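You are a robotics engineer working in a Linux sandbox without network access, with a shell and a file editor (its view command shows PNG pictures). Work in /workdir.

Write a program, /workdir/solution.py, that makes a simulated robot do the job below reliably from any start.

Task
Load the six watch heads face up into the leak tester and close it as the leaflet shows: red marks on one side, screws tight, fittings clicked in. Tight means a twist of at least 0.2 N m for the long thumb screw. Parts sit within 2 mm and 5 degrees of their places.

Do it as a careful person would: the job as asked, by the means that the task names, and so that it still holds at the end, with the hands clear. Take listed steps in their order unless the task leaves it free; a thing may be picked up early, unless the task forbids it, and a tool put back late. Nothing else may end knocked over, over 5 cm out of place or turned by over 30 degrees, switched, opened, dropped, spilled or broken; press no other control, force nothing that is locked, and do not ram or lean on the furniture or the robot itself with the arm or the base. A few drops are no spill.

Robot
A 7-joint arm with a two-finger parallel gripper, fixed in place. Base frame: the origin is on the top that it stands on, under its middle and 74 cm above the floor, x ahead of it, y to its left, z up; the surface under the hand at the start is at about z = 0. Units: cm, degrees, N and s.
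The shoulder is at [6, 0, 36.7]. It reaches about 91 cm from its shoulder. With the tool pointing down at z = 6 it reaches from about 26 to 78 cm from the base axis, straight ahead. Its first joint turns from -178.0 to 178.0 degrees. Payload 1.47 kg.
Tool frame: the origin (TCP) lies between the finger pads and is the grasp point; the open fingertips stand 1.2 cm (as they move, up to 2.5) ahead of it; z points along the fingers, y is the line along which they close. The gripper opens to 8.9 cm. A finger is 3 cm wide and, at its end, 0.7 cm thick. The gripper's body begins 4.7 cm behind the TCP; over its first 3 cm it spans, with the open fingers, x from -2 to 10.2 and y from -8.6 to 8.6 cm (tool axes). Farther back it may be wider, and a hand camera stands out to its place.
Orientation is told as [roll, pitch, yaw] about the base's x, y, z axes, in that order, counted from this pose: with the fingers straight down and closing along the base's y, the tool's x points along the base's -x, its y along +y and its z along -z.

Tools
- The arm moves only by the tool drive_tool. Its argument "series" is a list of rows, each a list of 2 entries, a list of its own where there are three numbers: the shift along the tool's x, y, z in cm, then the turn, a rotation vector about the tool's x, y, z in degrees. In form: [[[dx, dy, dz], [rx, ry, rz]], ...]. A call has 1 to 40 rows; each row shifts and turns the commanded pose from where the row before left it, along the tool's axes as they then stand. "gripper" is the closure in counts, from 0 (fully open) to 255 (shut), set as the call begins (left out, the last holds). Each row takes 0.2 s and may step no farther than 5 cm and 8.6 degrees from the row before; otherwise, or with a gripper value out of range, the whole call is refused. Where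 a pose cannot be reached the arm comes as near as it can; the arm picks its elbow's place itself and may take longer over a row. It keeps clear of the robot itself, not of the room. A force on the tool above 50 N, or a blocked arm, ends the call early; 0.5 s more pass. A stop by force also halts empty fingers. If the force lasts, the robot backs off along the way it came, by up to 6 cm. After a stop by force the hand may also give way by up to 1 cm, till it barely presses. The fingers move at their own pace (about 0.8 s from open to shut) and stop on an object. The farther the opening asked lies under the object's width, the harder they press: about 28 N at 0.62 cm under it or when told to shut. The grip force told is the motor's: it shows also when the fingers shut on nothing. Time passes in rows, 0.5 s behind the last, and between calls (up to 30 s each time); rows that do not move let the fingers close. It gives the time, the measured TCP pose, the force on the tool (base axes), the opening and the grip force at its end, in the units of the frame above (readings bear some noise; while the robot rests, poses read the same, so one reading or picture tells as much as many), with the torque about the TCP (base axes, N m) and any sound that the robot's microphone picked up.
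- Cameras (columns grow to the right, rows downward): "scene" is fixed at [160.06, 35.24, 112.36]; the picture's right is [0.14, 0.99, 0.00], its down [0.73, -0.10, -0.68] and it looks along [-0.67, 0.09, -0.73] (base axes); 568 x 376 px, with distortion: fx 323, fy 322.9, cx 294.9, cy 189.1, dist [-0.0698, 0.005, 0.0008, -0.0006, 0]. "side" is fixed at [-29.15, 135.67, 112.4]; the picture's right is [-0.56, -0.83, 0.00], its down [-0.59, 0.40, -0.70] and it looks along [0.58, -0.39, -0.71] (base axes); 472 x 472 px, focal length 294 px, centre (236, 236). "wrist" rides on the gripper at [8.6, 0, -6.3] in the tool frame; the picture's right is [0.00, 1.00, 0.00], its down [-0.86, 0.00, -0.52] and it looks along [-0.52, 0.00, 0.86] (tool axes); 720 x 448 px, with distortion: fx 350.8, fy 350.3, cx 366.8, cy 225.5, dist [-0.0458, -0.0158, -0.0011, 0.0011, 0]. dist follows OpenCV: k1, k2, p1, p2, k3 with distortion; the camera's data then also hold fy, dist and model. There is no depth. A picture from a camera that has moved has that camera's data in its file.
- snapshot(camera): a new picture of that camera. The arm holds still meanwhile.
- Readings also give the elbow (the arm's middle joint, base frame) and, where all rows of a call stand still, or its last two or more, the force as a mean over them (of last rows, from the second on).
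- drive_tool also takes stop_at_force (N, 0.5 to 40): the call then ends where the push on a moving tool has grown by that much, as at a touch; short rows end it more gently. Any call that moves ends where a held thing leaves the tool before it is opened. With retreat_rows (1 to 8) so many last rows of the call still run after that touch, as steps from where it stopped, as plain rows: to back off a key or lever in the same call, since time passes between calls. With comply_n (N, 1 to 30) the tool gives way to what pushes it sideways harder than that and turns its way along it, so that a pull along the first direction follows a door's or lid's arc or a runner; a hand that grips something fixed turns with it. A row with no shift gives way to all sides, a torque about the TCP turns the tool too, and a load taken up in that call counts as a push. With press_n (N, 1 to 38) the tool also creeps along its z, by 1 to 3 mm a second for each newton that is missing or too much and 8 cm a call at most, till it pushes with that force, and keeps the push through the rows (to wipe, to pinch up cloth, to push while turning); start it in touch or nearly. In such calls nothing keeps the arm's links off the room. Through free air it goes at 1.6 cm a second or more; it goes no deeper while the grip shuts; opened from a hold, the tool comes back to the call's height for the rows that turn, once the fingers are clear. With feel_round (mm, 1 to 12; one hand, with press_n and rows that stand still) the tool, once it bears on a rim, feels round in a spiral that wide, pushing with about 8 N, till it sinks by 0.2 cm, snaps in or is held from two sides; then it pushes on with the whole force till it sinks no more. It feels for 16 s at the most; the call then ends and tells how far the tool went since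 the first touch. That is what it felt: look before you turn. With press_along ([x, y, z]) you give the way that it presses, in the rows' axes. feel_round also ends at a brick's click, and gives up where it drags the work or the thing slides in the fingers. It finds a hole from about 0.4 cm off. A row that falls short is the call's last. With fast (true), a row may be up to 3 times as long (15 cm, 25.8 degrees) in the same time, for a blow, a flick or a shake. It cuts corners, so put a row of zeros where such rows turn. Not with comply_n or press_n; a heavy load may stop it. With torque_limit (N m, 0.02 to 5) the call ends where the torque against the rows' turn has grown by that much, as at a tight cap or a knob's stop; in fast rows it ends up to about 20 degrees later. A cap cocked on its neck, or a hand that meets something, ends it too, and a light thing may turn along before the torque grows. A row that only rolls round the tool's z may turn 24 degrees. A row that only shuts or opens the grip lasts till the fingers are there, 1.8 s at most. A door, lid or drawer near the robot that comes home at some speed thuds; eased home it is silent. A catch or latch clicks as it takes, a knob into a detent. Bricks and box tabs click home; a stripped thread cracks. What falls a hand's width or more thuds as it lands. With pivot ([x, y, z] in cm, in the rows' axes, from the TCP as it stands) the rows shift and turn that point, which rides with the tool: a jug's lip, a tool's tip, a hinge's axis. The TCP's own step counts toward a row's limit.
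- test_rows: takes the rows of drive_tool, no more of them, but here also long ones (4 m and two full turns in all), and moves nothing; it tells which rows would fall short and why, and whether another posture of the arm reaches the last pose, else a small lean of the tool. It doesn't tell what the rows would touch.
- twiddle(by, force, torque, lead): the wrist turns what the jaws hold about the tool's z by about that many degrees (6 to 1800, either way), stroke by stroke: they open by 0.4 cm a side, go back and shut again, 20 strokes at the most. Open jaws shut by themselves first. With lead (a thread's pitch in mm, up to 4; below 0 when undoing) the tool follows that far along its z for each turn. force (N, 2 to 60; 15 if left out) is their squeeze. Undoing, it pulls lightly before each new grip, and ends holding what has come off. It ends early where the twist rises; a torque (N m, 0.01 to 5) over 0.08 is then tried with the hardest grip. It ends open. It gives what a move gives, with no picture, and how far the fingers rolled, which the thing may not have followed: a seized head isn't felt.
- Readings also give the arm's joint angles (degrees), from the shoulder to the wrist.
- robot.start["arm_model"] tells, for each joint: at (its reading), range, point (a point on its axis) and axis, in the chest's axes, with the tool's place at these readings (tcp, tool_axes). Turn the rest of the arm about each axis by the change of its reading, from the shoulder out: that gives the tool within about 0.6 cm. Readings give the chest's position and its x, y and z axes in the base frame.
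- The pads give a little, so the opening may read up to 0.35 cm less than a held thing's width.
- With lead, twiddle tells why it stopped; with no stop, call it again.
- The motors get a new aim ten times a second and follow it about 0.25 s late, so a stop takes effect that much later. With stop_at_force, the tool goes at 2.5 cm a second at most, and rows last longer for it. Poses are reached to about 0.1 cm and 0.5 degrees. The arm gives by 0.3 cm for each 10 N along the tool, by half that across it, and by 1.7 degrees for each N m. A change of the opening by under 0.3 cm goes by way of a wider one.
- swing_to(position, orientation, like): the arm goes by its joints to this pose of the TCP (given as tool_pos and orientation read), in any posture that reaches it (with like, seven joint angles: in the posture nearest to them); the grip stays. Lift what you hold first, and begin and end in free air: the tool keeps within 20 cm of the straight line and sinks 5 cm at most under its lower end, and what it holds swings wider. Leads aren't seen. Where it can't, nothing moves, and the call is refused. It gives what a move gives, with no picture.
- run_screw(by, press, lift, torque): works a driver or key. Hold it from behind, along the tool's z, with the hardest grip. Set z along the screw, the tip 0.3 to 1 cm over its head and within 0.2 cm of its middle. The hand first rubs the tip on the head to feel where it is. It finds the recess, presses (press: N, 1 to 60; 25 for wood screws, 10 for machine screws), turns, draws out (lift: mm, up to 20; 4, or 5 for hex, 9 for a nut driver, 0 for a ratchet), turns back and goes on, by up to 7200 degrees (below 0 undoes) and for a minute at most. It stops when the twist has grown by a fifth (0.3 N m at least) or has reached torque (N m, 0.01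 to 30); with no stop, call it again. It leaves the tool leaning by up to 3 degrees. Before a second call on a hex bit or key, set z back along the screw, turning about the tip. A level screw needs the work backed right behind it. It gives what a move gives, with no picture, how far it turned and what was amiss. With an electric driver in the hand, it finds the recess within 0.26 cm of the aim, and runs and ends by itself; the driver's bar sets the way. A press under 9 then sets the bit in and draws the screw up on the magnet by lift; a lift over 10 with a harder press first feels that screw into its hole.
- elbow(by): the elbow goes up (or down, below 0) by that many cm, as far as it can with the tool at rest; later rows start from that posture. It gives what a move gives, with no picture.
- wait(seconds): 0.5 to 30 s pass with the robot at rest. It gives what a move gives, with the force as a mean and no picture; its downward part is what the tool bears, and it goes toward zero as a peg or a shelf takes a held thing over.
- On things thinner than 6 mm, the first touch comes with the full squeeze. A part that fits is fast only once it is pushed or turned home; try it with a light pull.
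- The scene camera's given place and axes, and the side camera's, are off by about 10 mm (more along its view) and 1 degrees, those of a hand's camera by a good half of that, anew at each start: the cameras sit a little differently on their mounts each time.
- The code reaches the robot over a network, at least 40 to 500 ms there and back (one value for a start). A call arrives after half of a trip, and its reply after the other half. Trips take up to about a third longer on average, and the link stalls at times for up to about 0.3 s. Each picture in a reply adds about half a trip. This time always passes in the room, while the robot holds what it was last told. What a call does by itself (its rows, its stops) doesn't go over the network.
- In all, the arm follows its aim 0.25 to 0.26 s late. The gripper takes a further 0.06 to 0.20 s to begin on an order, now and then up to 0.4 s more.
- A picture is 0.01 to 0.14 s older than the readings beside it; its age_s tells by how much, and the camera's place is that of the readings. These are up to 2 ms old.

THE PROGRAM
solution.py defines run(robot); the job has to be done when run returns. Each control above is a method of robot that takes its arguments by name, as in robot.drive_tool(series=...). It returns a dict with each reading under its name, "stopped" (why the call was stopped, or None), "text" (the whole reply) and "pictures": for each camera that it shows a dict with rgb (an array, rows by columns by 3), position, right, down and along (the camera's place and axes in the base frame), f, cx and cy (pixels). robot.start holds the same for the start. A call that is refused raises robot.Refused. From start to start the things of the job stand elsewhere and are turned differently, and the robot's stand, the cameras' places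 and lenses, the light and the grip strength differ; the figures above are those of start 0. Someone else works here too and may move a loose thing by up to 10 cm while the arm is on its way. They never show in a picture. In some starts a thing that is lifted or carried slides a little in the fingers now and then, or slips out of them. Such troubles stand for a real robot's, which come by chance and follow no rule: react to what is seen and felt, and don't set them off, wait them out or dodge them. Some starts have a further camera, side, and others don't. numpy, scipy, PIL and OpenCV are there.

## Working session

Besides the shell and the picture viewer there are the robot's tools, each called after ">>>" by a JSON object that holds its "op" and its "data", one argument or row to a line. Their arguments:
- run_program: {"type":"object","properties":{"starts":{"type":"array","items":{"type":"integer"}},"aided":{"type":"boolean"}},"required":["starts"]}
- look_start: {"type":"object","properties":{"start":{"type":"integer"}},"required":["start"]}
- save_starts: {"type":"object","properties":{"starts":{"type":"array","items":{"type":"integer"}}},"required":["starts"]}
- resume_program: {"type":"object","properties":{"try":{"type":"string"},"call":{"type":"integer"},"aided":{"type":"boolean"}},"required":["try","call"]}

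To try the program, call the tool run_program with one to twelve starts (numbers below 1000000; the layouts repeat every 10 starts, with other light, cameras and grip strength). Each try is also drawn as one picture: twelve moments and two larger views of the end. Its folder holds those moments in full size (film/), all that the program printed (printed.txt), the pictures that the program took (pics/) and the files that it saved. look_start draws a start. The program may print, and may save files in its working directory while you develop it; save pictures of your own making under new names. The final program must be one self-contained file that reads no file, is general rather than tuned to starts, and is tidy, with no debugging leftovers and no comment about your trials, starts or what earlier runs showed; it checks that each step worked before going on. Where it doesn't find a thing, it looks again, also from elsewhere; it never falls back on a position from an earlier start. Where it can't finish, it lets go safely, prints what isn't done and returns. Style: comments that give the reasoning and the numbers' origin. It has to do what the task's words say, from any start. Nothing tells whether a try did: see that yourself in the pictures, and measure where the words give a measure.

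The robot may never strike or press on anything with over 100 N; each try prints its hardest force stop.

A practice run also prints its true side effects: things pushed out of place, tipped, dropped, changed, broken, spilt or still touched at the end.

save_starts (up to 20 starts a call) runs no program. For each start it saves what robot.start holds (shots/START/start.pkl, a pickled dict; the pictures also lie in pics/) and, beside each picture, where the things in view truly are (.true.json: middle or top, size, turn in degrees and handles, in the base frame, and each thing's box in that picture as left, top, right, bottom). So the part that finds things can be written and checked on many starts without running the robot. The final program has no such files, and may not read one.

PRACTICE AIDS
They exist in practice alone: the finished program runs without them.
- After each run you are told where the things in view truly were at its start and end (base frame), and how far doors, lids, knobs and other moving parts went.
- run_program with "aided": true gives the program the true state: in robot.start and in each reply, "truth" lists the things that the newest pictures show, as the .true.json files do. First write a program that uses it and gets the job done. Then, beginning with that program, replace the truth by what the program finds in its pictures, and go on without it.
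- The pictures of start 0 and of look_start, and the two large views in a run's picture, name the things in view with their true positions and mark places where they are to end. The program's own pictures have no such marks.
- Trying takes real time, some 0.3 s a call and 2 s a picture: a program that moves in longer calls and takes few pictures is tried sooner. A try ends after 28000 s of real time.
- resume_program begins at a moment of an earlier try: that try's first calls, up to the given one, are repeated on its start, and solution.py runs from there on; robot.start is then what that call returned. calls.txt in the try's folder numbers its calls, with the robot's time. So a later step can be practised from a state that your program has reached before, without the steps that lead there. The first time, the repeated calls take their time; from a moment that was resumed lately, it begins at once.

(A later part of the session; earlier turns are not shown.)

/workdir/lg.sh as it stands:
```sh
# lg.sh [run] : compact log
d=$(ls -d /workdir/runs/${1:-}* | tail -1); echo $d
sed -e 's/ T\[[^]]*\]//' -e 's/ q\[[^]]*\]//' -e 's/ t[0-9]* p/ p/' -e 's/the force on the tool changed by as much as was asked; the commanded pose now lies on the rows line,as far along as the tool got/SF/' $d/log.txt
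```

```bash
cd /workdir && cat src/p5_bench.py
```

```text
# ----------------------------------------------------------------------------------------
# The bench: what stands where, and how the hand gets about
# ----------------------------------------------------------------------------------------

# A true fit scores 0.6 and more unless it is in glare. A false one reaches 0.4 in a search of
# the whole bench, but only 0.25 at one given place.
SURE, LIKELY = 0.5, 0.4


class Part:
    def __init__(self, kind, frame):
        self.kind, self.frame = kind, frame
        self.fitted = False                     # it sits in the tester
        self.shunned = []                       # grasps that did not work where it is now

    @property
    def tumbled(self):
        return self.kind.body is not None and tumbled(self.frame)

    def solids(self, frame=None):
        """Upright cylinders round it, as rows of (x, y, radius, low, top) in the base frame."""
        frame = self.frame if frame is None else frame
        sine, cosine = np.hypot(*frame[:2, 2]), abs(frame[2, 2])
        rows = []
        for x, y, radius, height in self.kind.solids:
            x, y, z = carry(frame, (x, y, height / 2))
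            half = height / 2 * cosine + radius * sine
            rows.append((x, y, radius + height / 2 * sine, z - half, z + half))
        return rows


def gaps(points, solids):
    """For each point, about how far it is from the nearest solid."""
    x, y, radius, _, top = np.array(solids).T
    sideways = np.hypot(points[:, :1] - x, points[:, 1:2] - y) - radius
    return np.maximum(sideways, points[:, 2:] - top).min(axis=1)


def room(tool, points, solids):
    """The gaps at these tool-frame points, and at the wrist's housing, a ball of 6.5 cm."""
    wrist = Posture(tool).wrist[None]
    return np.r_[gaps(carry(tool, points), solids), gaps(wrist, solids) - 6.5]


def view_pose(target, distance, heading, pitch):
    """The tool pose that has the target in the middle of the picture."""
    tool = hand_pose(target, azimuth(target) + 180 + heading, pitch)
    return shifted(tool, target - carry(tool @ CAMERA, (0, 0, distance)))


class Bench:
    def __init__(self, robot):
        self.arm = Arm(robot)
        self.mount = np.eye(4)
        self.base = None
        self.parts = []
        self.stands = []                        # solids of the leaflet's and the screws' stands
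        self.clearings = []
        self.unknown = 9.0                      # how high things not yet found may reach
        self.held = None                        # the part in the hand
        self.in_hand = None                     # its frame in the tool's

    def held_frame(self):
        return self.arm.tool @ self.in_hand

    def standing(self, without=None):
        return [solid for part in [self.base] + self.parts
                if part is not without and part is not self.held for solid in part.solids()]

    def solids(self, without=None, floor=np.inf):
        """All that the hand must keep off. Beside a part that lies on the bare table, the
        fingers may go below the trays' top, down to its `floor`."""
        return [(0, 0, 500, 0, min(self.unknown, floor))] + self.stands + self.standing(without)

    def blockers(self, without=None):
        """All that may hide a part from the camera."""
        return self.standing(without) + (self.held.solids(self.held_frame()) if self.held else [])

    def route(self, goal):
        """Up, over and down to the goal, as low as leaves 1.5 cm to spare."""
        start, points = self.arm.aim, hand_points(self.arm.width)
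        if self.held:
            ends = [(x, y, 0) + on_circle(radius * share, angle, z)
                    for x, y, radius, top in self.held.kind.solids
                    for share in (0.5, 1) for angle in range(0, 360, 15) for z in (0, top)]
            points = np.vstack([points, carry(self.in_hand, ends)])
        solids = self.solids()
        for height in np.arange(min(start[2, 3], goal[2, 3], HIGH), HIGH + 1, 1.0):
            first, last = [raised(end, max(height - end[2, 3], 0)) for end in (start, goal)]
            if all(room(tool, points, solids).min() > 1.5
                   for tool in [first] + arc(first, last, 1.5)):
                break
        return line(start, first) + arc(first, last) + line(last, goal)

    def travel(self, goal):
        """Goes to the goal; a second time from a fresh posture if the arm does not get there,
        or ends so twisted that it may not get on."""
        arm = self.arm
        for fresh in (arm.twisted(), True):
            if fresh:
                note("UNTWIST", arm.joints)
                arm.untwist(goal)
            arm.take_bearings()
            way = self.route(goal)
            arrived = arm.follow(way, rest=1)
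            if self.held:
                self.check_held(way)
            if arrived:
                arm.straighten()
                arm.take_bearings()
                if fresh or self.held or not arm.twisted():
                    return
        raise Trouble("the hand was stopped on its way")

    def check_held(self, way=()):
        """If the part has left the fingers, it fell somewhere along the way so far, and well
        before the end: that shows only once the fingers have shut."""
        if self.arm.width > GRIPS[self.held.kind].width - 0.4:
            return
        here = self.arm.tool
        way = list(way) or [here]
        way = way[:np.argmin([apart(tool, here) for tool in way]) + 1]
        places = [carry(tool @ self.in_hand, (0, 0, 0)) * (1, 1, 0) for tool in way[::4]]
        note("SLIP", self.held.kind.name, places)
        raise Lost(self.held, places)

    def look(self):
        picture = self.arm.robot.snapshot(camera="wrist")["pictures"]["wrist"]
        return View(picture, self.arm.width, self.mount)

    def look_from(self, tool):
        self.travel(tool)
        return self.look()

    def views_of(self, target, distance):
        """Two views of a place from different sides, as far as the hand gets there."""
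        views = []
        for side in (1, -1):
            options = [view_pose(target, distance + more, side * heading, pitch)
                       for more in (0, 6) for heading in (35, 70, 15, 110)
                       for pitch in (15, 25, 5, 35, -5, 45, -15)]
            for tool in filter(in_reach, options):
                if room(tool, hand_points(self.arm.width), self.solids()).min() > 2:
                    with contextlib.suppress(Trouble):
                        views.append(self.look_from(tool))
                    break
        return views

    def glimpse(self, angle):
        """Looks straight down from well over the leaflet. Gives the best fit of the base, if
        any, and the view. The fit's height is left free for the camera's unknown mount."""
        arm, tool = self.arm, from_polar([angle, 44, HIGH, 0, 25, 0])
        arm.climb()
        if not arm.swing(tool):
            arm.follow(arc(arm.aim, tool), rest=1)
        view = self.look()
        fits = [Fit(BASE.outline, fit.frame, [view], BASE.freedoms + HEIGHT)
                for fit in search(BASE, [view], (10, 6, 3, 2))]
        note("glimpse", *fits[:2])
        return max(fits, key=lambda fit: fit.score, default=None), view

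    def find_base(self):
        """Turns farther and farther from where the hand began, first to the side where watch
        heads show. At the picture's side a finger may hide the red mark, so the base is looked
        at once more from straight above, where a true fit scores 0.85 and a false one 0.35."""
        self.arm.fingers(9)
        first, side = azimuth(self.arm.aim[:3, 3]), 0
        for offset in (0, 20, 45, 70, -20, -45, -70):
            fit, view = self.glimpse(first + side * offset)
            if not side:
                heads = [head.frame for head in search(HEAD, [view]) if head.score > SURE]
                side = np.copysign(1, wrap(azimuth(heads[0][:3, 3]) - first) if heads else -first)
            if fit and fit.score > 0.3:
                fit, view = self.glimpse(azimuth(fit.frame[:3, 3]))
                if fit and fit.score > 0.6 and self.calibrate(fit.frame, view):
                    return
        raise Trouble("the tester's base is nowhere to be seen")

    def calibrate(self, frame, first_view):
        """Fits the camera's mount and the base together. The mount is off by up to 1.2 cm, and
        only views that differ in heading and pitch tell that from an error in the place."""
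        frame = raised(frame, -frame[2, 3])
        self.base = Part(BASE, frame)
        # The leaflet is 42 cm long. It begins 18 cm to the base's +y and leans back to 27 cm high.
        self.stands = [(*carry(frame, (x, y, 0))[:2], 9, 0, top) for x in range(-18, 19, 6)
                       for y, top in ((27, 12), (32, 20), (37, 27))]
        centre = frame[:3, 3] + UP * FLOOR
        views = [first_view] + [
            self.look_from(view_pose(centre, *where))
            for where in ((25, 60, 20), (24, 125, 0), (22, 0, 0), (24, -125, 0), (22, -60, 10))]
        fit = Fit(BASE.outline, frame, views, BASE.freedoms, (30, 20, 12, 6, 3, 2, 2),
                  calibrate=True)
        note("calibrated", fit)
        self.base.frame = fit.frame
        if fit.match < 0.7:
            self.mount[:] = np.eye(4)
        return fit.match >= 0.7

    def on_bench(self, fit):
        """Whether a fit lies within 10 cm of the trays, and so is no drawing on the leaflet,
        and is not the robot's own round foot."""
        x, y, _ = carry(inverse(self.base.frame), fit.frame[:3, 3])
        return abs(x) < 50 and -28 < y < 19 and apart(fit.frame, pose(SHOULDER)) > 8

    def survey(self):
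        """Finds the parts in the trays, which lie at the base's two ends."""
        views = [view for x in (25, -25)
                 for view in self.views_of(carry(self.base.frame, (x, -2, 0)), 33)]
        for kind in KINDS:
            fits = [fit for fit in search(kind, views) if fit.score > SURE and self.on_bench(fit)]
            note("survey", kind.name, *[fit.score for fit in fits])
            self.parts += [Part(kind, fit.frame) for fit in fits[:kind.number]]
        for kind in KINDS:
            while len(self.of_kind(kind)) < kind.number:
                self.parts.append(Part(kind, self.hunt(kind)))
        self.stands += [(*part.frame[:2, 3], 0.8, 0, 6.8) for part in self.of_kind(SCREW)]
        self.unknown = TRAY
        # Flat places to lay a part down: the table in front of the tester, between the trays,
        # and where the large parts stood, once they are gone.
        self.clearings = [carry(self.base.frame, (x, -14, 0)) for x in (-4, 0, 4)]
        self.clearings += [part.frame[:3, 3] for part in self.parts if not part.kind.body]

    def of_kind(self, kind):
        return [part for part in self.parts if part.kind is kind]

    def hunt(self, kind, places=(), lost=None):
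        """The frame of a part that is lost or not yet known. It is looked for at these places
        first, then all over the bench."""
        others = [part.frame for part in self.of_kind(kind) if part is not lost]

        def possible(fit, taken):
            """Collars, pads and rims look like parts, but their evidence stays under 40."""
            lowest = min(GRIPS[kind].support(fit.frame) if kind.body else np.inf, fit.frame[2, 3])
            return (self.on_bench(fit) and -0.7 < lowest < 10 and fit.evidence > 40
                    and all(np.linalg.norm((fit.frame - frame)[:3, 3]) > 1.5 for frame in taken))

        around = [carry(self.base.frame, (x, y, 0)) for y in (-2, -14, 9) for x in (25, -25, 0)]
        for place, distance in [(place, 28) for place in places] + [(p, 33) for p in around]:
            views = self.views_of(place, distance)
            fits = search_fallen(kind, views, place)
            if kind.body:
                fits = [fit for fit in fits if not tumbled(fit.frame)]
                fits += search_tumbled(kind, views, place, self.blockers(lost))
            fits.sort(key=lambda fit: -fit.evidence)
            note("hunt", kind.name, place, *[fit for fit in fits if fit.score > LIKELY and possible(fit, others)][:3])
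            tried = []                          # a closer look tells look-alikes from the part
            for fit in fits:
                if len(tried) < 2 and fit.score > LIKELY and possible(fit, others + tried):
                    tried.append(fit.frame)
                    closer = self.views_of(carry(fit.frame, UP * kind.rings[0] / 2), 22)
                    fit = self.measure(kind, fit.frame, closer or views, lost)
                    if fit.score > SURE and possible(fit, others):
                        return fit.frame
        raise Trouble(f"a {kind.name} is nowhere to be seen")

    def measure(self, kind, frame, views, part):
        """Fits a part with all its freedoms. A wide part can lie aslant on a rim; a slim one
        stands or topples, so that a small lean of it is the fit's error."""
        freedoms, blockers = kind.freedoms + HEIGHT, self.blockers(part)
        if kind.body and tumbled(frame):
            frame = fit_tumbled(kind, frame, views, (10, 6, 3), blockers).frame
            fit = fit_tumbled(kind, frame, views, (3, 2), blockers)
            note("tumbled", fit)
            return fit
        for reaches in ((10, 6, 3), (3, 2)):
            fit = Fit(kind.outline, frame, views, freedoms + LEAN, reaches, blockers)
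            frame = fit.frame
        note("closer", fit)
        if lean_of(frame) < (1.5 if kind in (RACK, HEAD, TUBE, LID) else 10):
            middle = carry(frame, UP * kind.rings[0])
            frame = upright(middle - UP * kind.rings[0], yaw_of(frame))
            fit = Fit(kind.outline, frame, views, freedoms, (3, 2), blockers)
        return fit

    def refit(self, part, view, freedoms=None):
        """The part's frame, if it shows near where it was or is hidden; otherwise None. The
        wider search is for a tray that has been nudged."""
        outline, usual = part.kind.outline, part.kind.freedoms
        if part.tumbled:
            outline, usual = part.kind.body, LEVEL + SPIN
        fits = []
        for reaches in ((6, 3, 2), (16, 10, 6, 3, 2)):
            fits.append(Fit(outline, part.frame, [view], freedoms or usual, reaches,
                            self.blockers(part)))
            note("spot", part.kind.name, fits[-1], fits[-1].frame[:3, 3] - part.frame[:3, 3])
            if fits[0].count < 25:
                return part.frame
            if fits[-1].match > 0.6:
                break
        best = max(fits, key=lambda fit: fit.match)
        return best.frame if best.match > LIKELY else None

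    def spot(self, part, view, freedoms=None):
        """Brings a part's place up to date; False if it is gone."""
        frame = self.refit(part, view, freedoms)
        if frame is not None:
            part.frame = frame
        return frame is not None
```

```bash
cd /workdir && cat src/p6_job.py
```

```text
# ----------------------------------------------------------------------------------------
# Handling parts
# ----------------------------------------------------------------------------------------

# Where to try a part that does not go in: twice on the spot, since the arm alone errs by
# 1 mm, then in rings about as far apart as the holes' play.
TRIES = [np.zeros(3)] * 2 + [on_circle(radius, angle) for radius, step in ((0.13, 90), (0.25, 45))
                             for angle in range(0, 360, step)]
TOUCH = 200                                     # a cost that no grasp reaches without touching


def cheapest(options):
    return min(options, key=lambda option: option[0], default=(np.inf, None))


class Handler(Bench):
    def crowding(self, tool, part, frame):
        """A cost for having the open hand round a part that is in this frame: infinite out of
        reach, high where it touches, and rising near other things and near the reach's ends."""
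        grip = GRIPS[part.kind]
        low, drawn = Posture(tool), Posture(raised(tool, grip.draw + 1))
        if not (low.possible and drawn.possible):
            return np.inf
        free = room(tool, hand_points(grip.opening(tool, frame)),
                    self.solids(part, grip.support(frame)))
        touch = TOUCH * (1 - free.min()) if free.min() < 0.02 else 0
        strain = max(16.5 - drawn.stretch, low.stretch - 62, 0)
        _, _, _, _, pitch, heading = polar(tool)
        return (touch + np.sum(np.clip(1 - free / 1.2, 0, 1) ** 2) + 3 * strain
                + (low.roll / 25) ** 4
                + abs(pitch) / 2 + max(abs(pitch) - 40, 0) ** 2 / 20 + (heading / 90) ** 2)

    def placing(self, part, in_hand, goal):
        """The best (cost, tool pose) that puts the part on the goal, or on a turn of it that
        looks the same, with the fingers closing level and the hand within 60 degrees of plumb."""
        tools = [spun(goal, yaw) @ inverse(in_hand)
                 for yaw in range(0, 360, part.kind.period or 10)]
        return cheapest((self.crowding(tool, part, goal) + 2000 * tool[2, 1] ** 2
                         + 5 * TOUCH * (tool[2, 2] > -0.5), tool)
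                        for tool in tools if abs(tool[2, 1]) < 0.15 and tool[2, 2] < -0.45)

    def grasps(self, part):
        """(cost, tool pose) of the best grasps at each pitch. A tumbled part is held across
        its axis, and as far aslant as the camera and the wrist clear the table. One that is
        boxed in may be held up to 40 degrees askew, which only serves to get it out."""
        grip, frame, options = GRIPS[part.kind], part.frame, []
        for pitch in range(-40, 61, 5) if part.tumbled else range(-20, 41, 5):
            if part.tumbled:
                tools = [grip.tool_across(frame, yaw_of(frame) + yaw, pitch)
                         for yaw in range(0, 360, 10)]
            else:
                tools = [grip.tool(frame, yaw, pitch, side) for yaw in range(0, 360, 10)
                         for side in ((1, -1) if grip.offset else (1,))]
            if part.kind is LID:                # its sockets stand on the boss's -x and +x
                tools = [tool for tool in tools if abs(tool[:3, 1] @ frame[:3, 0]) < 0.5]
            row = []
            for tool in tools:
                skew = askew(tool, frame)
                if skew < 0.65:
                    alike = sum((tool[:3, 1] @ bad[:3, 1]) ** 4 * (tool[:3, 2] @ bad[:3, 2]) ** 20
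                                for bad in part.shunned)
                    row.append((self.crowding(tool, part, frame) + 30 * alike
                                + 100 * skew ** 2 + TOUCH * (skew > 0.26), tool))
            options += sorted(row, key=lambda pair: pair[0])[:12 if part.kind.period else 2]
        return [option for option in options if option[0] < np.inf]

    def plan(self, part, goal, grasps):
        """The (cost, grasp) that is best for taking the part and for putting it on the goal."""
        hold = GRIPS[part.kind].hold
        return cheapest((cost + self.placing(part, hold(grasp, part.frame), goal)[0], grasp)
                        for cost, grasp in grasps)

    def hover(self, tool, height):
        """The pose over this one from which to look: high enough for the hand to open wide,
        and leaning as needed to stay in reach."""
        over = raised(tool, height)
        while room(over, hand_points(9), self.solids()).min() < 0.5:
            over = raised(over, 1)
        options = [over @ pose((0, 0, 0), turn((0, extra, 0))) for extra in (0, 5, -5, 10, -10)]
        return next(filter(in_reach, options), over)

    def reach_for(self, part, grasp):
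        """Brings the open fingers round the part, where a last look shows it."""
        arm, grip = self.arm, GRIPS[part.kind]
        in_hand = inverse(grasp) @ part.frame
        run_up = 2.5 * (UP if part.tumbled else part.frame[:3, 2])
        self.travel(self.hover(shifted(grasp, run_up), 3.5))
        if not self.spot(part, self.look()):
            raise Lost(part, [part.frame[:3, 3]])
        grasp = part.frame @ inverse(in_hand)
        arm.fingers(grip.opening(grasp, part.frame))
        if arm.move(shifted(grasp, run_up), stop_at_force=6):
            arm.move(grasp, 0.4, stop_at_force=6)
        # Beside a tumbled part a finger may end on a tray's edge, and still reach its middle.
        short = 0.45 if part.tumbled else 0.2
        if arm.miss() > 0.8 or arm.reply["stopped"] and arm.tool[2, 3] > grasp[2, 3] + short:
            part.shunned.append(grasp)
            raise Lost(part, [part.frame[:3, 3]])

    def take(self, part, grasp):
        arm, grip = self.arm, GRIPS[part.kind]
        if grasp is None:
            raise Trouble(f"there is no way to hold the {part.kind.name}")
        side, skew = grip.hold(grasp, part.frame)[1, 3], askew(grasp, part.frame)
        self.reach_for(part, grasp)
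        arm.fingers(0)
        if not -0.4 < arm.width - grip.width < 0.4 + skew:      # it may jam corner to corner
            part.shunned.append(grasp)
            raise Lost(part, [part.frame[:3, 3]])
        self.held, self.in_hand = part, grip.hold(arm.tool, part.frame)
        self.in_hand[1, 3] = side               # the fingers centre it between them
        part.fitted = False
        arm.rise(grip.draw, pace=1.0)
        self.check_held()
        part.shunned.clear()

    def see_in_hand(self):
        """Measures how the held part has slid. The long parts look alike all along the line of
        sight, so only their slide under their weight is fitted, and the screw's tilt where the
        camera looks down its shank."""
        self.check_held()
        kind, view = self.held.kind, self.look()
        frame = view.tool @ self.in_hand
        along, across = view.tool[:3, 0], view.tool[:3, 1]
        lever = frame[:3, 3] - carry(view.tool, (0, 0, fingertip(view.width) - 1))
        freedoms = [slide(UP, 0.3), slide(across, 0.05)]
        if kind not in (SCREW, PUMP):
            freedoms += [slide(np.cross(across, UP), 0.2)]
        if kind in (RACK, LID, TUBE) or kind is SCREW and polar(view.tool)[4] > -15:
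            freedoms += [swivel(across, 2, lever)]
        if kind in (RACK, LID, TUBE):
            freedoms += [swivel(along, 1, lever)] + kind.freedoms[2:]
        outline = kind.body if self.held.tumbled else kind.bare
        fits = [Fit(outline, raised(frame, -drop), [view], freedoms, (5, 3, 2))
                for drop in (0, 0.3, 0.6, 0.9)]
        fit = max(fits, key=lambda fit: fit.match)
        note("held", fit, np.array([np.cross(across, UP), across, UP]) @ (fit.frame[:3, 3] - frame[:3, 3]), turn_vector(view.tool[:3, :3].T @ fit.frame[:3, :3] @ frame[:3, :3].T @ view.tool[:3, :3]))
        if fit.match > 0.45:
            self.in_hand = inverse(view.tool) @ fit.frame
        return view

    def over(self, goal):
        """How high the held part stands over the goal."""
        return self.held_frame()[2, 3] - goal[2, 3]

    def steer(self, frame):
        self.arm.steer(frame @ inverse(self.in_hand))
        self.check_held()

    def sink(self, goal, enough):
        """Lowers the held part until it bears, and tells how high over the goal it stands.
        A stop on a chamfer eases the hand sideways, so it goes on while it gains."""
        height = np.inf
        while True:
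            last, height = height, self.over(goal)
            note("sink", self.held_frame()[:3, 3] - goal[:3, 3])
            if height < enough or last - height < 0.08:
                return height
            self.arm.rise(-height - 0.4, pace=0.1, stop_at_force=4)
            self.check_held()

    def bring(self, goal, entry, holder):
        """Carries the held part to over the goal, sees that the holder is still there, and
        gives the turn of the goal that the part is to take."""
        _, tool = self.placing(self.held, self.in_hand, goal)
        goal = tool @ self.in_hand
        self.travel(raised(tool, entry + 1.5))
        if self.refit(holder, self.see_in_hand()) is None:
            raise Lost(holder, [holder.frame[:3, 3]])
        self.steer(raised(goal, entry + 1.5))   # lined up before it passes its neighbours
        return goal

    def enter(self, goal, entry, tries=TRIES):
        """Gets the held part onto the goal, whose hole or peg begins `entry` cm over it.
        False if it still stands too high at the last try."""
        for count, offset in enumerate(tries):
            if count:
                self.arm.rise(entry + 0.35 - self.over(goal), pace=0.5)
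            enough = min(entry / 2 + 0.01 * count, 0.25)
            self.steer(shifted(goal, offset + UP * (entry + 0.35)))
            if self.sink(goal, enough) < enough:
                return True
            self.see_in_hand()                  # it may only have slid in the fingers
            if self.over(goal) < enough:
                return True
        return False

    def release(self, kind):
        """Opens no wider than the neighbours allow, and draws the fingers up off the part."""
        arm, self.held = self.arm, None
        arm.fingers(GRIPS[kind].width + GRIPS[kind].play)
        arm.rise(2.5, pace=1.0)
        arm.move(self.hover(arm.aim, 4))
        arm.fingers(9)

    def let_go(self, frame, holder, within):
        """Releases the held part, and checks that it stands `within` so many cm of its place on
        the holder. A head may tip its rack by 7 degrees until the other two balance it."""
        part, seat = self.held, inverse(holder.frame) @ frame
        part.frame, part.fitted = frame, True
        self.release(part.kind)
        view = self.look()
        self.spot(holder, view)
        part.frame = holder.frame @ seat
        give = HEIGHT + LEAN if part.kind is HEAD else [slide(UP, 0.1)]
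        seen = self.refit(part, view, part.kind.freedoms + give)
        if seen is None or min(apart(seen, frame), apart(seen, part.frame)) > within:
            raise Lost(part, [frame[:3, 3]])
        return view

    def turn_over(self, part, grasps):
        """Lays a tumbled part down in a clearing, as nearly upright as it rests and the hand
        can turn it, and pointing so that a slanting hand can then right it."""
        grip, goals = GRIPS[part.kind], []
        grasps = [option for option in grasps if option[0] < TOUCH] or grasps
        now = lean_of(part.frame)
        leans = [lean for lean in range(grip.lie, 141, 10) if now - 105 < lean < now - 30]
        for place, bearing, lean in itertools.product(self.clearings, range(0, 360, 30),
                                                      leans or [grip.lie]):
            toward = azimuth(place) + bearing
            goal = leaning(place + UP * grip.rise(lean), toward, lean, grip.waist)
            ends = carry(goal, [UP * 0, UP * grip.waist])
            later = self.crowding(grip.tool_across(goal, toward, 45), part, goal)
            inland = carry(inverse(self.base.frame), place)[1]          # round parts roll
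            if gaps(ends * (1, 1, 0), self.stands + self.standing(part)).min() > 3:
                goals.append((2 * lean + min(later, TOUCH) / 2 - inland / 2, goal))
        cost, grasp, goal = np.inf, None, None
        for least, option in sorted(goals, key=lambda pair: pair[0]):
            if least < cost:
                more, way = self.plan(part, option, grasps)
                if least + more < cost:
                    cost, grasp, goal = least + more, way, option
        note("turn_over", cost, grasp is not None and (polar(grasp), lean_of(goal), goal[:3, 3]))
        self.take(part, grasp)
        _, tool = self.placing(part, self.in_hand, goal)
        self.travel(raised(tool, 2))
        self.arm.move(raised(tool, -0.4), 0.2, stop_at_force=3)
        self.release(part.kind)
        part.frame = self.hunt(part.kind, [goal[:3, 3]], part)

    def park(self):
        """Sets the large part that is held down in a clearing."""
        part, solids = self.held, self.stands + self.standing()
        _, tool = cheapest(self.placing(part, self.in_hand, pose(place))
                           for place in self.clearings if gaps(place[None], solids) > 6.2)
        if tool is not None:
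            part.frame = tool @ self.in_hand
        self.put_back()

    def put_back(self):
        """Sets the held part down where it was taken from."""
        kind, home = self.held.kind, self.held.frame
        entry = GRIPS[kind].draw - 1
        self.travel(raised(home @ inverse(self.in_hand), entry + 1.5))
        self.see_in_hand()
        self.enter(home, entry)
        self.release(kind)
```

```bash
cd /workdir && cat src/p7_job.py src/final_run.py src/devtail.py build.py
```

```text
# ----------------------------------------------------------------------------------------
# The job
# ----------------------------------------------------------------------------------------

CLOSED = FLOOR + TUBE_HEIGHT - LID_UNDER        # the height of the lid's foot on the tube
SCREW_START, SCREW_SEAT = 2.3, 1.7              # a screw tip's height before and after turning
LEAD = 0.1                                      # an M6 thread's advance in a turn
TIGHT = 0.3                                     # N m: the 0.2 asked for, and half as much again


class Job(Handler):
    def __init__(self, robot):
        super().__init__(robot)
        self.loaded = []                        # (head, seat) in the rack that is on top
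        self.screws = []                        # in the order of CORNERS

    @property
    def lid(self):
        return self.of_kind(LID)[0]

    def next_part(self, kind):
        loose = [part for part in self.of_kind(kind) if not part.fitted]
        return min(loose, key=lambda part: apart(part.frame, self.base.frame))

    def install(self, part, holder, seat, insert):
        """Takes a part and has `insert` put it on its seat, a pose in the holder's frame.
        What slips, or what someone has moved, is looked for, and the step begins anew.
        A falling rack or tube can strike the heads, so they are seen to before it hides them."""
        struck = False
        for _ in range(9):
            try:
                grasps = self.grasps(part)
                cost, grasp = self.plan(part, holder.frame @ seat, grasps)
                note("plan", part.kind.name, cost, grasp is not None and polar(grasp))
                if part.tumbled and (cost > TOUCH or part.shunned):
                    self.turn_over(part, grasps)
                    continue
                self.take(part, grasp)
                if struck:
                    self.park()
                    self.settle_heads()
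                    struck = False
                    continue
                insert(holder.frame @ seat)
                return part
            except Lost as lost:
                note("LOST", lost.part.kind.name)
                if lost.part is holder:
                    self.put_back()
                    self.follow_tester(holder)
                else:
                    struck |= bool(self.loaded and self.held and part.kind in (RACK, TUBE))
                    self.release(part.kind)
                    part.frame, part.fitted = self.hunt(part.kind, lost.places, part), False
        raise Trouble(f"the {part.kind.name} keeps getting away")

    def follow_tester(self, holder):
        """Finds the tester again by its base or its lid. All that sits in it went along."""
        frame = self.hunt(holder.kind, [holder.frame[:3, 3]], holder)
        frame = upright((*frame[:2, 3], holder.frame[2, 3]), yaw_of(frame))
        shift = frame @ inverse(holder.frame)
        for part in [self.base] + [part for part in self.parts if part.fitted]:
            part.frame = shift @ part.frame

    def stack(self, part, seat, entry):
        """Sets a part on the base or on what stands there already."""
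        def insert(goal):
            goal = self.bring(goal, entry, self.base)
            # A head that hangs on its pocket's rim mostly drops in once it is let go.
            if part.kind is HEAD:
                self.enter(goal, entry, TRIES[:4])
            elif not self.enter(goal, entry):
                raise Trouble(f"the {part.kind.name} does not go on")
            view = self.let_go(goal, self.base, 0.5 if part.kind is HEAD else 0.3)
            if part.kind is not HEAD:           # what follows goes by its true place
                self.spot(part, view)

        return self.install(part, self.base, seat, insert)

    def in_pocket(self, head, seat, views):
        """Whether a head lies face up and flat; on the pocket's rim it would lean by 4 degrees."""
        goal = self.base.frame @ seat
        fit = self.measure(HEAD, goal, views, head)
        note("pocket", fit, fit.frame[:3, 3] - goal[:3, 3])
        return fit.match > SURE and lean_of(fit.frame) < 3 and apart(fit.frame, goal) < 0.3

    def settle_heads(self):
        """Looks at the heads on top from close up, and sets those anew that are not right."""
        for _ in range(4):
            views = self.views_of(self.base.frame[:3, 3] + UP * self.loaded[0][1][2, 3], 20)
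            amiss = [(head, seat) for head, seat in self.loaded
                     if not self.in_pocket(head, seat, views)]
            if not amiss:
                return
            for head, seat in amiss:
                head.frame = self.hunt(HEAD, [head.frame[:3, 3]], head)
                self.stack(head, seat, 0.3)
        raise Trouble("a watch head does not lie flat in its pocket")

    def load_rack(self, level):
        """Puts a rack on its peg, which is 0.7 cm long, and a head in each pocket."""
        rack = self.stack(self.next_part(RACK), pose(UP * level), 0.7)
        seats = [inverse(self.base.frame) @ rack.frame @ pose(pocket) for pocket in POCKETS]
        self.loaded = [(self.stack(self.next_part(HEAD), seat, 0.3), seat) for seat in seats]
        self.settle_heads()

    def put_tube(self):
        """It is lined up before it passes the upper rack, 4 cm over its seat."""
        self.stack(self.next_part(TUBE), pose(UP * FLOOR), 4.0)

    def put_lid(self):
        """Both frames have the red mark at -x, so the marks come to one side."""
        self.stack(self.lid, pose(UP * CLOSED), LID_UNDER)

    def drop_screw(self, screw, corner):
        """Leads a screw through the lid and lets it go just over its bush: a held screw jerks
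        the hand when the thread takes it."""
        loose = SCREW_START + 0.45
        through = CLOSED + LID_TOP - loose      # from the hole's mouth down to there

        def insert(goal):
            goal = self.bring(goal, through, self.lid)
            if not self.enter(raised(goal, through - 1.2), 1.2):
                raise Trouble("a screw does not go through the lid")
            bush = pose(carry(self.base.frame, (*corner, SCREW_START)), goal[:3, :3])
            self.steer(raised(bush, loose - SCREW_START))
            self.let_go(bush, self.lid, 0.3)

        return self.install(screw, self.lid, pose((*corner, loose - CLOSED)), insert)

    def put_screws(self):
        for corner in CORNERS:
            self.screws.append(self.drop_screw(self.next_part(SCREW), corner))

    def twist(self, screw, degrees):
        """Turns a screw in by so many degrees at most. Tells how far the fingers rolled and at
        what torque they stopped, and measures the screw's new height."""
        arm = self.arm
        # Gripped high, so that the fingertips end clear of the lid.
        grasp = GRIPS[SCREW].tool(upright(screw.frame[:3, 3] + UP * 0.4),
                                  azimuth(screw.frame[:3, 3]) + 180, 0)
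        self.reach_for(screw, grasp)
        rolled, stop = 0, ""
        while rolled < degrees - 6 and not stop:
            arm.call("twiddle", by=min(degrees - rolled, 1800), lead=10 * LEAD, torque=TIGHT)
            rolled += max(arm.reply.get("fingers rolled", 0), 1)
            stop = arm.reply["stopped"] or ""
        arm.rise(3, pace=1.0)
        arm.unwind()
        arm.swing(raised(grasp, 6))
        screw.frame = raised(screw.frame, -LEAD * rolled / 720)     # between still and driven
        self.spot(screw, self.look(), HEIGHT)
        note("TURNED", rolled, stop, screw.frame[2, 3])
        told = [float(number) for number in re.findall(r"([\d.]+) N m", stop)]
        return rolled, TIGHT if "torque asked" in stop else min(told, default=0)

    def drive_screw(self, number, degrees):
        """Turns a screw until it is tight, or by so many degrees if that is less than the six
        turns that it needs. One that spins on its bush without sinking is put in afresh."""
        screw = self.screws[number]
        for enough in (TIGHT, TIGHT, 0.25, 0.22):       # a weak grip may slip short of TIGHT
            before = screw.frame[2, 3]
            rolled, torque = self.twist(screw, degrees)
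            height = screw.frame[2, 3]
            if torque >= enough:
                if height > SCREW_SEAT + 0.3:
                    raise Trouble("a screw jams before it is home")
                return
            if degrees - 6 <= rolled and degrees < 2160 and before - height > 0.25:
                return
            if rolled > 1440 and height > SCREW_START - 0.15:
                self.drop_screw(screw, CORNERS[number])
        raise Trouble("a screw does not come tight")

    def tighten(self):
        """Crosswise, and the first only once the one across from it holds the lid level.
        A screw may ease those before it, so these are tried once more."""
        self.drive_screw(0, 1900)
        for number in (1, 0, 2, 3, 1, 0, 2):
            self.drive_screw(number, 2900)

    def press(self, feel):
        """Pushes the held fitting down with 18 N, which overcomes its catch. The arm gives
        0.03 cm for each newton, so rising by that much takes the push off again."""
        arm = self.arm
        arm.call("drive_tool", series=[STILL] * 10, press_n=18,
                 press_along=(-arm.tool[2, :3]).tolist(), **({"feel_round": 3} if feel else {}))
        arm.rise(0.03 * arm.force[2], pace=0.1)
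        arm.aim = arm.tool

    def click_in(self, kind, x, foot, depth):
        """Presses a fitting into the socket at `x` on the lid, where its foot ends at the height
        `foot`, `depth` under the socket's mouth. It is in when it withstands a light pull."""
        arm = self.arm

        def insert(goal):
            goal = self.bring(goal, depth, self.lid)
            for offset in TRIES[:6]:
                arm.sounds.clear()
                self.steer(shifted(goal, offset + UP * (depth + 0.35)))
                self.sink(goal, 0.3)
                for _ in range(2):
                    if "snap" not in arm.sounds:
                        # Feeling round finds the hole, but drags the tester once it is found.
                        self.press(feel=self.over(goal) > 0.3)
                home = "snap" in arm.sounds or self.over(goal) < 0.15
                note("pressed", self.held_frame()[:3, 3] - goal[:3, 3], arm.sounds)
                arm.rise(depth + 0.8, pace=0.1, stop_at_force=4)
                self.check_held()
                if home and arm.reply["stopped"]:
                    return self.let_go(goal, self.lid, 0.8)
                self.see_in_hand()
            raise Trouble(f"the {kind.name} does not click in")

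        self.spot(self.lid, self.look())
        self.install(self.next_part(kind), self.lid, pose((x, 0, foot)), insert)

    def steps(self):
        """The leaflet's steps. The pump goes into the socket with the black collar and the
        valve into the one with the red collar, beside the red mark."""
        return [("finding the tester", self.find_base),
                ("finding the parts", self.survey),
                ("the lower rack and its three heads", lambda: self.load_rack(FLOOR)),
                ("the upper rack and its three heads", lambda: self.load_rack(FLOOR + RACK_STEP)),
                ("the tube", self.put_tube),
                ("the lid", self.put_lid),
                ("putting in the screws", self.put_screws),
                ("tightening the screws", self.tighten),
                ("the pump", lambda: self.click_in(PUMP, 4, 1.85, 0.75)),
                ("the bleed valve", lambda: self.click_in(VALVE, -4, 1.85, 0.75)),
                ("the gauge", lambda: self.click_in(GAUGE, 0, 2.3, 0.9))]

    def withdraw(self):
        """Leaves nothing in the hand, and the hand clear. A part that cannot be put back is
        lowered until it bears, and let go there."""
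        if self.held:
            try:
                self.put_back()
            except Trouble:
                if self.arm.width > 0.2:
                    self.arm.rise(-self.held_frame()[2, 3], pace=0.3, stop_at_force=4)
                self.release(self.held.kind)
        self.arm.rise(10, rest=1)


def run(robot):
    job = Job(robot)
    steps = job.steps()
    try:
        while steps:
            steps[0][1]()
            steps.pop(0)
    except Exception as trouble:                # whatever it is, the hand has to let go safely
        print(f"Stopped: {trouble}.")
    job.withdraw()
    if steps:
        print("Not done: " + "; ".join(name for name, _ in steps) + ".")
    else:
        print("The leak tester is loaded and closed.")


# ---- dev ----
import pickle, base64, traceback, time
np.set_printoptions(suppress=True, precision=2, linewidth=200)
BYNAME = {k.name: k for k in (BASE, RACK, HEAD, TUBE, LID, SCREW, PUMP, VALVE, GAUGE)}
def note(*a):
    def f(x):
        if isinstance(x, Fit): return f'<{x.frame[:3,3]} y{yaw_of(x.frame):.1f} l{lean_of(x.frame):.1f} m{x.match:.2f} n{x.count}>'
        if isinstance(x, float): return f'{x:.2f}'
        return str(x)
    LOG.append('# ' + ' '.join(map(f, a)))
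LOG = []; SEEN = {}
class Proxy:
    def __init__(s, r, n=0): s.r = r; s.start = r.start; s.Refused = r.Refused; s.n = n; s.w = r.start.get('grip_width'); s.last = r.start
    def __getattr__(s, name):
        def call(**k):
            rep = getattr(s.r, name)(**k); s.n += 1
            kk = {a: (len(b) if a == 'series' else b) for a, b in k.items() if a not in ('press_along', 'position', 'orientation', 'like')}
            if name == 'snapshot':
                pickle.dump(dict(pic=rep['pictures'][k['camera']], w=s.w), open(f's{s.n:04d}.pkl', 'wb'))
                LOG.append(f'{s.n} snap')
                tr = rep.get('truth') or []
                for t in (tr['things'] if isinstance(tr, dict) else tr):
                    c = np.r_[t['centre'], (t.get('tilt') or 0) / 10, (t.get('yaw') or 0) * ('screw' in t['name'])]; old = SEEN.setdefault(t['name'], [])
                    if not any(np.linalg.norm(c - o) < 0.15 for o in old) and t.get('tilt') is not None and 'plug' not in t['name']:
                        old.append(c)
                        if s.n > 30 or len(old) > 1 and ('base' in t['name'] or 'board' in t['name']): LOG.append(f"#T {t['name']} {t['centre']} yaw {t.get('yaw')} tilt {t.get('tilt')} z {t.get('foot_top_z')}")
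            elif 'tool_pos' in rep:
                s.w = rep['grip_width']; s.last = rep
                extra = [l for l in rep['text'].split('\n') if not l.startswith(('time', 'tool_pos', 'orientation', 'ft_force', 'wrist_torque', 'grip_width', 'finger_force', 'joint angles', 'elbow', 'chest', 'mean force', 'joints allow'))]
                LOG.append(f"{s.n} {name[:5]} {kk} t{rep['time']:.0f} p{rep['tool_pos']} o{rep['orientation']} F{rep['ft_force']} T{rep['wrist_torque']} w{rep['grip_width']} q{[round(x) for x in rep['joint angles']]} {' | '.join(extra)}".replace("'", '').replace(', ', ',').replace('series: ', 'n').replace('stop_at_force: ', 'sf').replace('gripper: ', 'g').replace('the force on the tool changed by as much as was asked; the commanded pose now lies on the rows line,as far along as the tool got', 'SF').replace('out of reach,approached as far as the arm can', 'OOR'))
            else: LOG.append(f"{s.n} {name} {rep['text']}")
            return rep
        return call
def dump(job, k):
    def plain(v):
        if isinstance(v, Part): return ('PART', id(v), {**v.__dict__, 'kind': v.kind.name})
        if isinstance(v, (list, tuple)): return type(v)(plain(x) for x in v)
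        return v
    st = {a: plain(v) for a, v in job.__dict__.items() if a != 'arm'}
    pickle.dump(dict(st=st, aim=job.arm.aim, k=k, n=job.arm.robot.n, last={a: b for a, b in job.arm.robot.last.items() if a not in ('pictures', 'truth')}), open(f'state{k:02d}.pkl', 'wb'))
def restore(job, S):
    seen = {}
    def live(v):
        if isinstance(v, tuple) and v and isinstance(v[0], str) and v[0] == 'PART':
            if v[1] not in seen:
                p = Part.__new__(Part); p.__dict__.update(v[2]); p.kind = BYNAME[v[2]['kind']]; seen[v[1]] = p
            return seen[v[1]]
        if isinstance(v, (list, tuple)): return type(v)(live(x) for x in v)
        return v
    for a, v in S['st'].items(): setattr(job, a, live(v))
    if 'unknown' not in S['st']: job.unknown = TRAY
    job.arm.aim = S['aim']
def run(robot):
    S = min((pickle.loads(base64.b64decode(s)) for s in STATE.split(',')), key=lambda S: abs(S['last']['time'] - robot.start['time'])) if STATE else None
    if S: robot.start.update({a: b for a, b in S['last'].items() if a not in robot.start})
    job = Job(Proxy(robot, S['n'] if S else 0))
    if S: restore(job, S)
    try:
        steps = job.steps()
        for k in range(S['k'] if S else 0, min(len(steps), STOP)):
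            dump(job, k)
            note('=== STEP', k, steps[k][0], 'call', job.arm.robot.n)
            steps[k][1]()
            if k == 1: note('mount', job.mount[:3, 3], turn_vector(job.mount[:3, :3]), 'base', job.base.frame[:3, 3], yaw_of(job.base.frame), [(p.kind.name[-5:], p.frame[:2, 3].round(1).tolist()) for p in job.parts])
        dump(job, min(len(steps), STOP))
        experiment(job)
        if STOP >= len(steps): job.withdraw(); job.look(); print('ALL DONE', [l for l in LOG if 'LOST' in l or 'SLIP' in l or 'UNTW' in l].__len__())
    except Exception:
        LOG.append(traceback.format_exc()); print(LOG[max(i for i, l in enumerate(LOG) if 'STEP' in l or i == 0)], traceback.format_exc()[-160:])
        try:
            job.look(); job.withdraw(); job.look()
        except Exception: pass
    finally:
        open('log.txt', 'w').write('\n'.join(LOG) + '\n')
def experiment(job): pass
"""build.py [final] [stop=K] [state=runs/X/stateKK.pkl] [exp=file.py]"""
import sys,glob,base64,pickle
a=dict(x.split('=') if '=' in x else (x,1) for x in sys.argv[1:])
s=''.join(open(f).read() for f in sorted(glob.glob('/workdir/src/p[0-9]*.py')))
if 'final' in a:
    import re
    s=re.sub(r'\n *note\(.*\)(?=\n)','',s)+open('/workdir/src/final_run.py').read()
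else:
    s+=open('/workdir/src/devtail.py').read()
    st=''
    if 'state' in a:
        bs=[open(f,'rb').read() for f in a['state'].split(',')]; st=','.join(base64.b64encode(b).decode() for b in bs); print('resume at call',[(pickle.loads(b)['n'],pickle.loads(b)['last']['time']) for b in bs])
    s+=f"STATE={st!r}\nSTOP={a.get('stop',99)}\n"
    if 'exp' in a: s+=open(a['exp']).read()
compile(s,'solution.py','exec')
open('/workdir/solution.py','w').write(s)
```

```bash
cd /workdir && cp -r src src_old6 && ls runs/036_start108 && ls runs/036_start108/pics | head -40 && head -c 3000 runs/036_start108/calls.txt; cat sm.sh; cat dev.py | head -60
```

```text
calls.txt
film
film.png
pics
printed.txt
solution.py
000_scene.json
000_scene.png
000_side.json
000_side.png
000_wrist.json
000_wrist.png
004_wrist.json
004_wrist.png
008_wrist.json
008_wrist.png
011_wrist.json
011_wrist.png
015_wrist.json
015_wrist.png
019_wrist.json
019_wrist.png
023_wrist.json
023_wrist.png
027_wrist.json
027_wrist.png
031_wrist.json
031_wrist.png
033_wrist.json
033_wrist.png
037_wrist.json
037_wrist.png
041_wrist.json
041_wrist.png
044_wrist.json
044_wrist.png
059_wrist.json
059_wrist.png
062_wrist.json
062_wrist.png
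065_wrist.json
065_wrist.png
068_wrist.json
068_wrist.png
071_wrist.json
071_wrist.png
1 0.8 s drive_tool
2 1.5 s drive_tool
3 4.8 s swing_to
4 4.9 s snapshot
5 6.4 s drive_tool
6 7.2 s swing_to
7 7.2 s snapshot
8 10.4 s drive_tool
9 11.2 s elbow
10 11.3 s snapshot
11 14.3 s drive_tool
12 15.2 s elbow
13 15.2 s snapshot
14 19.7 s drive_tool
15 20.6 s elbow
16 20.7 s snapshot
17 25.1 s drive_tool
18 26.3 s elbow
19 26.3 s snapshot
20 29.3 s drive_tool
21 30.2 s elbow
22 30.2 s snapshot
23 34.2 s drive_tool
24 35.5 s elbow
25 35.6 s snapshot
26 38.6 s drive_tool
27 38.7 s snapshot
28 42.7 s drive_tool
29 43.9 s drive_tool
30 43.9 s snapshot
31 46.9 s drive_tool
32 47.9 s elbow
33 47.9 s snapshot
34 61.6 s drive_tool
35 61.7 s snapshot
36 63.3 s drive_tool
37 65.3 s drive_tool
38 67.3 s drive_tool
39 68.4 s drive_tool
40 69.4 s drive_tool
41 72.2 s drive_tool
42 73.4 s drive_tool
43 74.6 s drive_tool
44 75.5 s drive_tool
45 76.9 s drive_tool
46 79.5 s drive_tool
47 79.5 s snapshot
48 82.5 s drive_tool
49 83.5 s elbow
50 83.6 s snapshot
51 96.9 s drive_tool
52 96.9 s snapshot
53 99.9 s drive_tool
54 100.8 s elbow
55 100.9 s snapshot
56 104.2 s drive_tool
57 104.3 s snapshot
58 107.3 s drive_tool
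59 108.2 s elbow
60 108.2 s snapshot
61 119.8 s drive_tool
62 119.8 s snapshot
63 122.8 s drive_tool
64 123.7 s elbow
65 123.8 s snapshot
66 126.9 s drive_tool
67 126.9 s snapshot
68 129.9 s drive_tool
69 130.8 s elbow
70 130.9 s snapshot
71 141.3 s drive_tool
72 143.2 s elbow
73 143.2 s snapshot
74 146.2 s drive_tool
75 146.3 s snapshot
76 157.2 s drive_tool
77 158.1 s elbow
78 158.2 s snapshot
79 161.2 s drive_tool
80 162.9 s elbow
81 163.0 s snapshot
82 166.2 s drive_tool
83 167.0 s elbow
84 167.1 s snapshot
85 170.1 s drive_tool
86 171.1 s elbow
87 171.1 s snapshot
88 174.5 s drive_tool
89 174.6 s snapshot
90 177.6 s drive_tool
91 178.6 s elbow
92 178.6 s snapshot
93 192.6 s drive_tool
94 192.7 s snapshot
95 195.7 s drive_tool
96 196.8 s elbow
97 196.9 s snapshot
98 200.2 s drive_tool
99 200.3 s snapshot
100 203.3 s drive_tool
101 203.3 s snapshot
102 217.6 s drive_tool
103 217.6 s snapshot
104 220.7 s drive_tool
105 220.7 s snapshot
106 233.3 s drive_tool
107 233.4 s snapshot
108 236.4 s drive_tool
109 237.4 s elbow
110 237.5 s snapshot
111 241.1 s drive_tool
112 241.3 s snapshot
113 244.3 s drive_tool
114 245.3 s elbow
115 245.3 s snapshot
116 261.4 s drive_tool
117 261.4 s snapshot
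118 264.6 s drive_tool
119 265.6 s elbow
120 265.7 s snapshot
121 269.0 s drive_tool
122 269.0 s snapshot
123 272.0 s drive_tool
124 272.9 s elbow
125 273.0 s snapshot
126 276.6 s drive_tool
127 276.6 s snapshot
128 279.6 s drive_tool
129 279.7 s snapshot
130 296.6 s drive_tool
131 297.8 s elbow
132 297.9 s snapshot
133 300.9 s drive_tool
134 300.9 s snapshot
135 314.6 s drive_tool
136 314.7 s snapshot
137 317.7 s drive_tool
138 318.5 s elbow
139 318.6 s snapshot
140 321.8 s drive_tool
141 321.9 s snapshot
142 324.9 s drive_tool
143 325.7 s elbow
144 325.8 s snapshot
145 336.8 s drive_tool
146 336.9 s snapshot
147 339.9 s drive_tool
148 340.8 s elbow
149 340.8# summary of a batch
for d in /workdir/runs/$1*; do echo "== $(basename $d) last: $(grep STEP $d/log.txt | tail -1)"; sh /workdir/lg.sh $(basename $d) | grep -E 'SLIP|LOST|UNTW|closer.*ZZ|leant|passed its limit|blocked|drive.*OOR|thud|crack|Trouble|Error' | sed -e 's/array(//g' | cut -c1-190; done
import pickle,glob,time
exec(''.join(open(f).read() for f in sorted(glob.glob('/workdir/src/p[0-9]*.py'))))
def note(*a): pass
np.set_printoptions(suppress=True,precision=3,linewidth=160)
def loadviews(d,mount=None):
    mount=np.eye(4) if mount is None else mount
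    S=[pickle.load(open(f,'rb')) for f in sorted(glob.glob(d+'/s[0-9]*.pkl'))]
    return [View(s['pic'],s['w'],mount) for s in S]
def show(f): return f'{f.frame[:3,3]} yaw {yaw_of(f.frame):.2f} lean {lean_of(f.frame):.2f} match {f.match:.2f} n {f.count}'
def overlay(view,items,sc=2,crop=None,blockers=()):
    im=cv2.resize(view.rgb[:,:,::-1].astype(np.uint8),None,fx=sc,fy=sc,interpolation=cv2.INTER_CUBIC)
    allq=[]
    for o,fr in items:
        rows=o.seen_from(carry(inverse(fr),view.camera[:3,3])); q=view.project(carry(fr,rows[:,:3])); allq.append(q[q[:,0]>-999])
        for p in ((q+.5)*sc-.5): cv2.circle(im,(int(round(p[0])),int(round(p[1]))),1,(255,0,255),-1)
        pts,seen,ac,n=view.edges(o,fr,2,blockers)
        for p in ((seen+.5)*sc-.5): cv2.circle(im,(int(round(p[0])),int(round(p[1]))),1,(0,255,0),-1)
    if crop:
        c=(np.vstack(allq).mean(0)*sc).astype(int); c=np.clip(c,crop//2,np.array(im.shape[1::-1])-crop//2)
        im=im[c[1]-crop//2:c[1]+crop//2,c[0]-crop//2:c[0]+crop//2]
    return im
def grid(ims,cols,out='/workdir/v/m.png'):
    ims=list(ims)
    while len(ims)%cols: ims.append(ims[0]*0)
    cv2.imwrite(out,np.vstack([np.hstack(ims[i:i+cols]) for i in range(0,len(ims),cols)]))
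def rundir(n): return glob.glob('/workdir/runs/%03d_*'%n)[0]
def state(n,k=None):
    return pickle.load(open(sorted(glob.glob(rundir(n)+'/state%s.pkl'%('*' if k is None else '%02d'%k)))[-1],'rb'))
def rv(n,i,mount=None):
    s=pickle.load(open(f'{rundir(n)}/s{i:04d}.pkl','rb')); return View(s['pic'],s['w'],state(n)['st']['mount'] if mount is None else mount)
def zoom(view,items,sc=4,size=360,gain=1.0,centre=None):
    v=View(view.lens,view.width,view.mount)
    c=view.project(np.array([items[0][1][:3,3]+UP*1 if centre is None else centre]))[0]
    M=np.array([[sc,0,size/2-sc*c[0]],[0,sc,size/2-sc*c[1]]])
    im=cv2.warpAffine((255*(view.rgb[:,:,::-1]/255)**(1/gain)).astype(np.uint8),M,(size,size),flags=cv2.INTER_CUBIC)
    for o,fr in items:
        rows=o.seen_from(carry(inverse(fr),view.camera[:3,3])); q=view.project(carry(fr,rows[:,:3]))
        for p in (q-c)*sc+size/2:
            if abs(p).max()<5000: cv2.circle(im,(int(round(p[0])),int(round(p[1]))),1,(255,0,255),-1)
        pts,seen,ac,n=view.edges(o,fr,2,())
        for p in (seen-c)*sc+size/2: cv2.circle(im,(int(round(p[0])),int(round(p[1]))),1,(0,255,0),-1)
    return im
import re
def rd(name): return sorted(glob.glob('/workdir/runs/%s*'%name))[-1]
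def st_of(d,k=None): return pickle.load(open(sorted(glob.glob(d+'/state%s.pkl'%('*' if k is None else '%02d'%k)))[-1],'rb'))
def view_of(d,i,mount=None):
    s=pickle.load(open(f'{d}/s{i:04d}.pkl','rb')); return View(s['pic'],s['w'],st_of(d)['st']['mount'] if mount is None else mount)
def helds(d):
    """(kind, view, frame before the fit, call) for each first in-hand look"""
    kinds={k.name:k for k in KINDS}; out=[]; first=False
    for l in open(d+'/log.txt'):
        l=l.strip()
        if re.fullmatch(r'\d+ snap',l): last=int(l.split()[0])
        m=re.match(r'# spot (.*) <',l)
        if m and m.group(1) in kinds: kind=kinds[m.group(1)]; first=True
        m=re.match(r'# held <\[([^]]*)\] y(\S+) .*> \[([^]]*)\]',l)
        if m and first:
            first=False; v=view_of(d,last); p=np.array(m.group(1).split(),float); dd=np.array(m.group(3).split(),float)
            ac=v.tool[:3,1]; p=p-dd@np.array([np.cross(ac,UP),ac,UP])
            out.append((kind,v,upright(p,float(m.group(2))),last))
```

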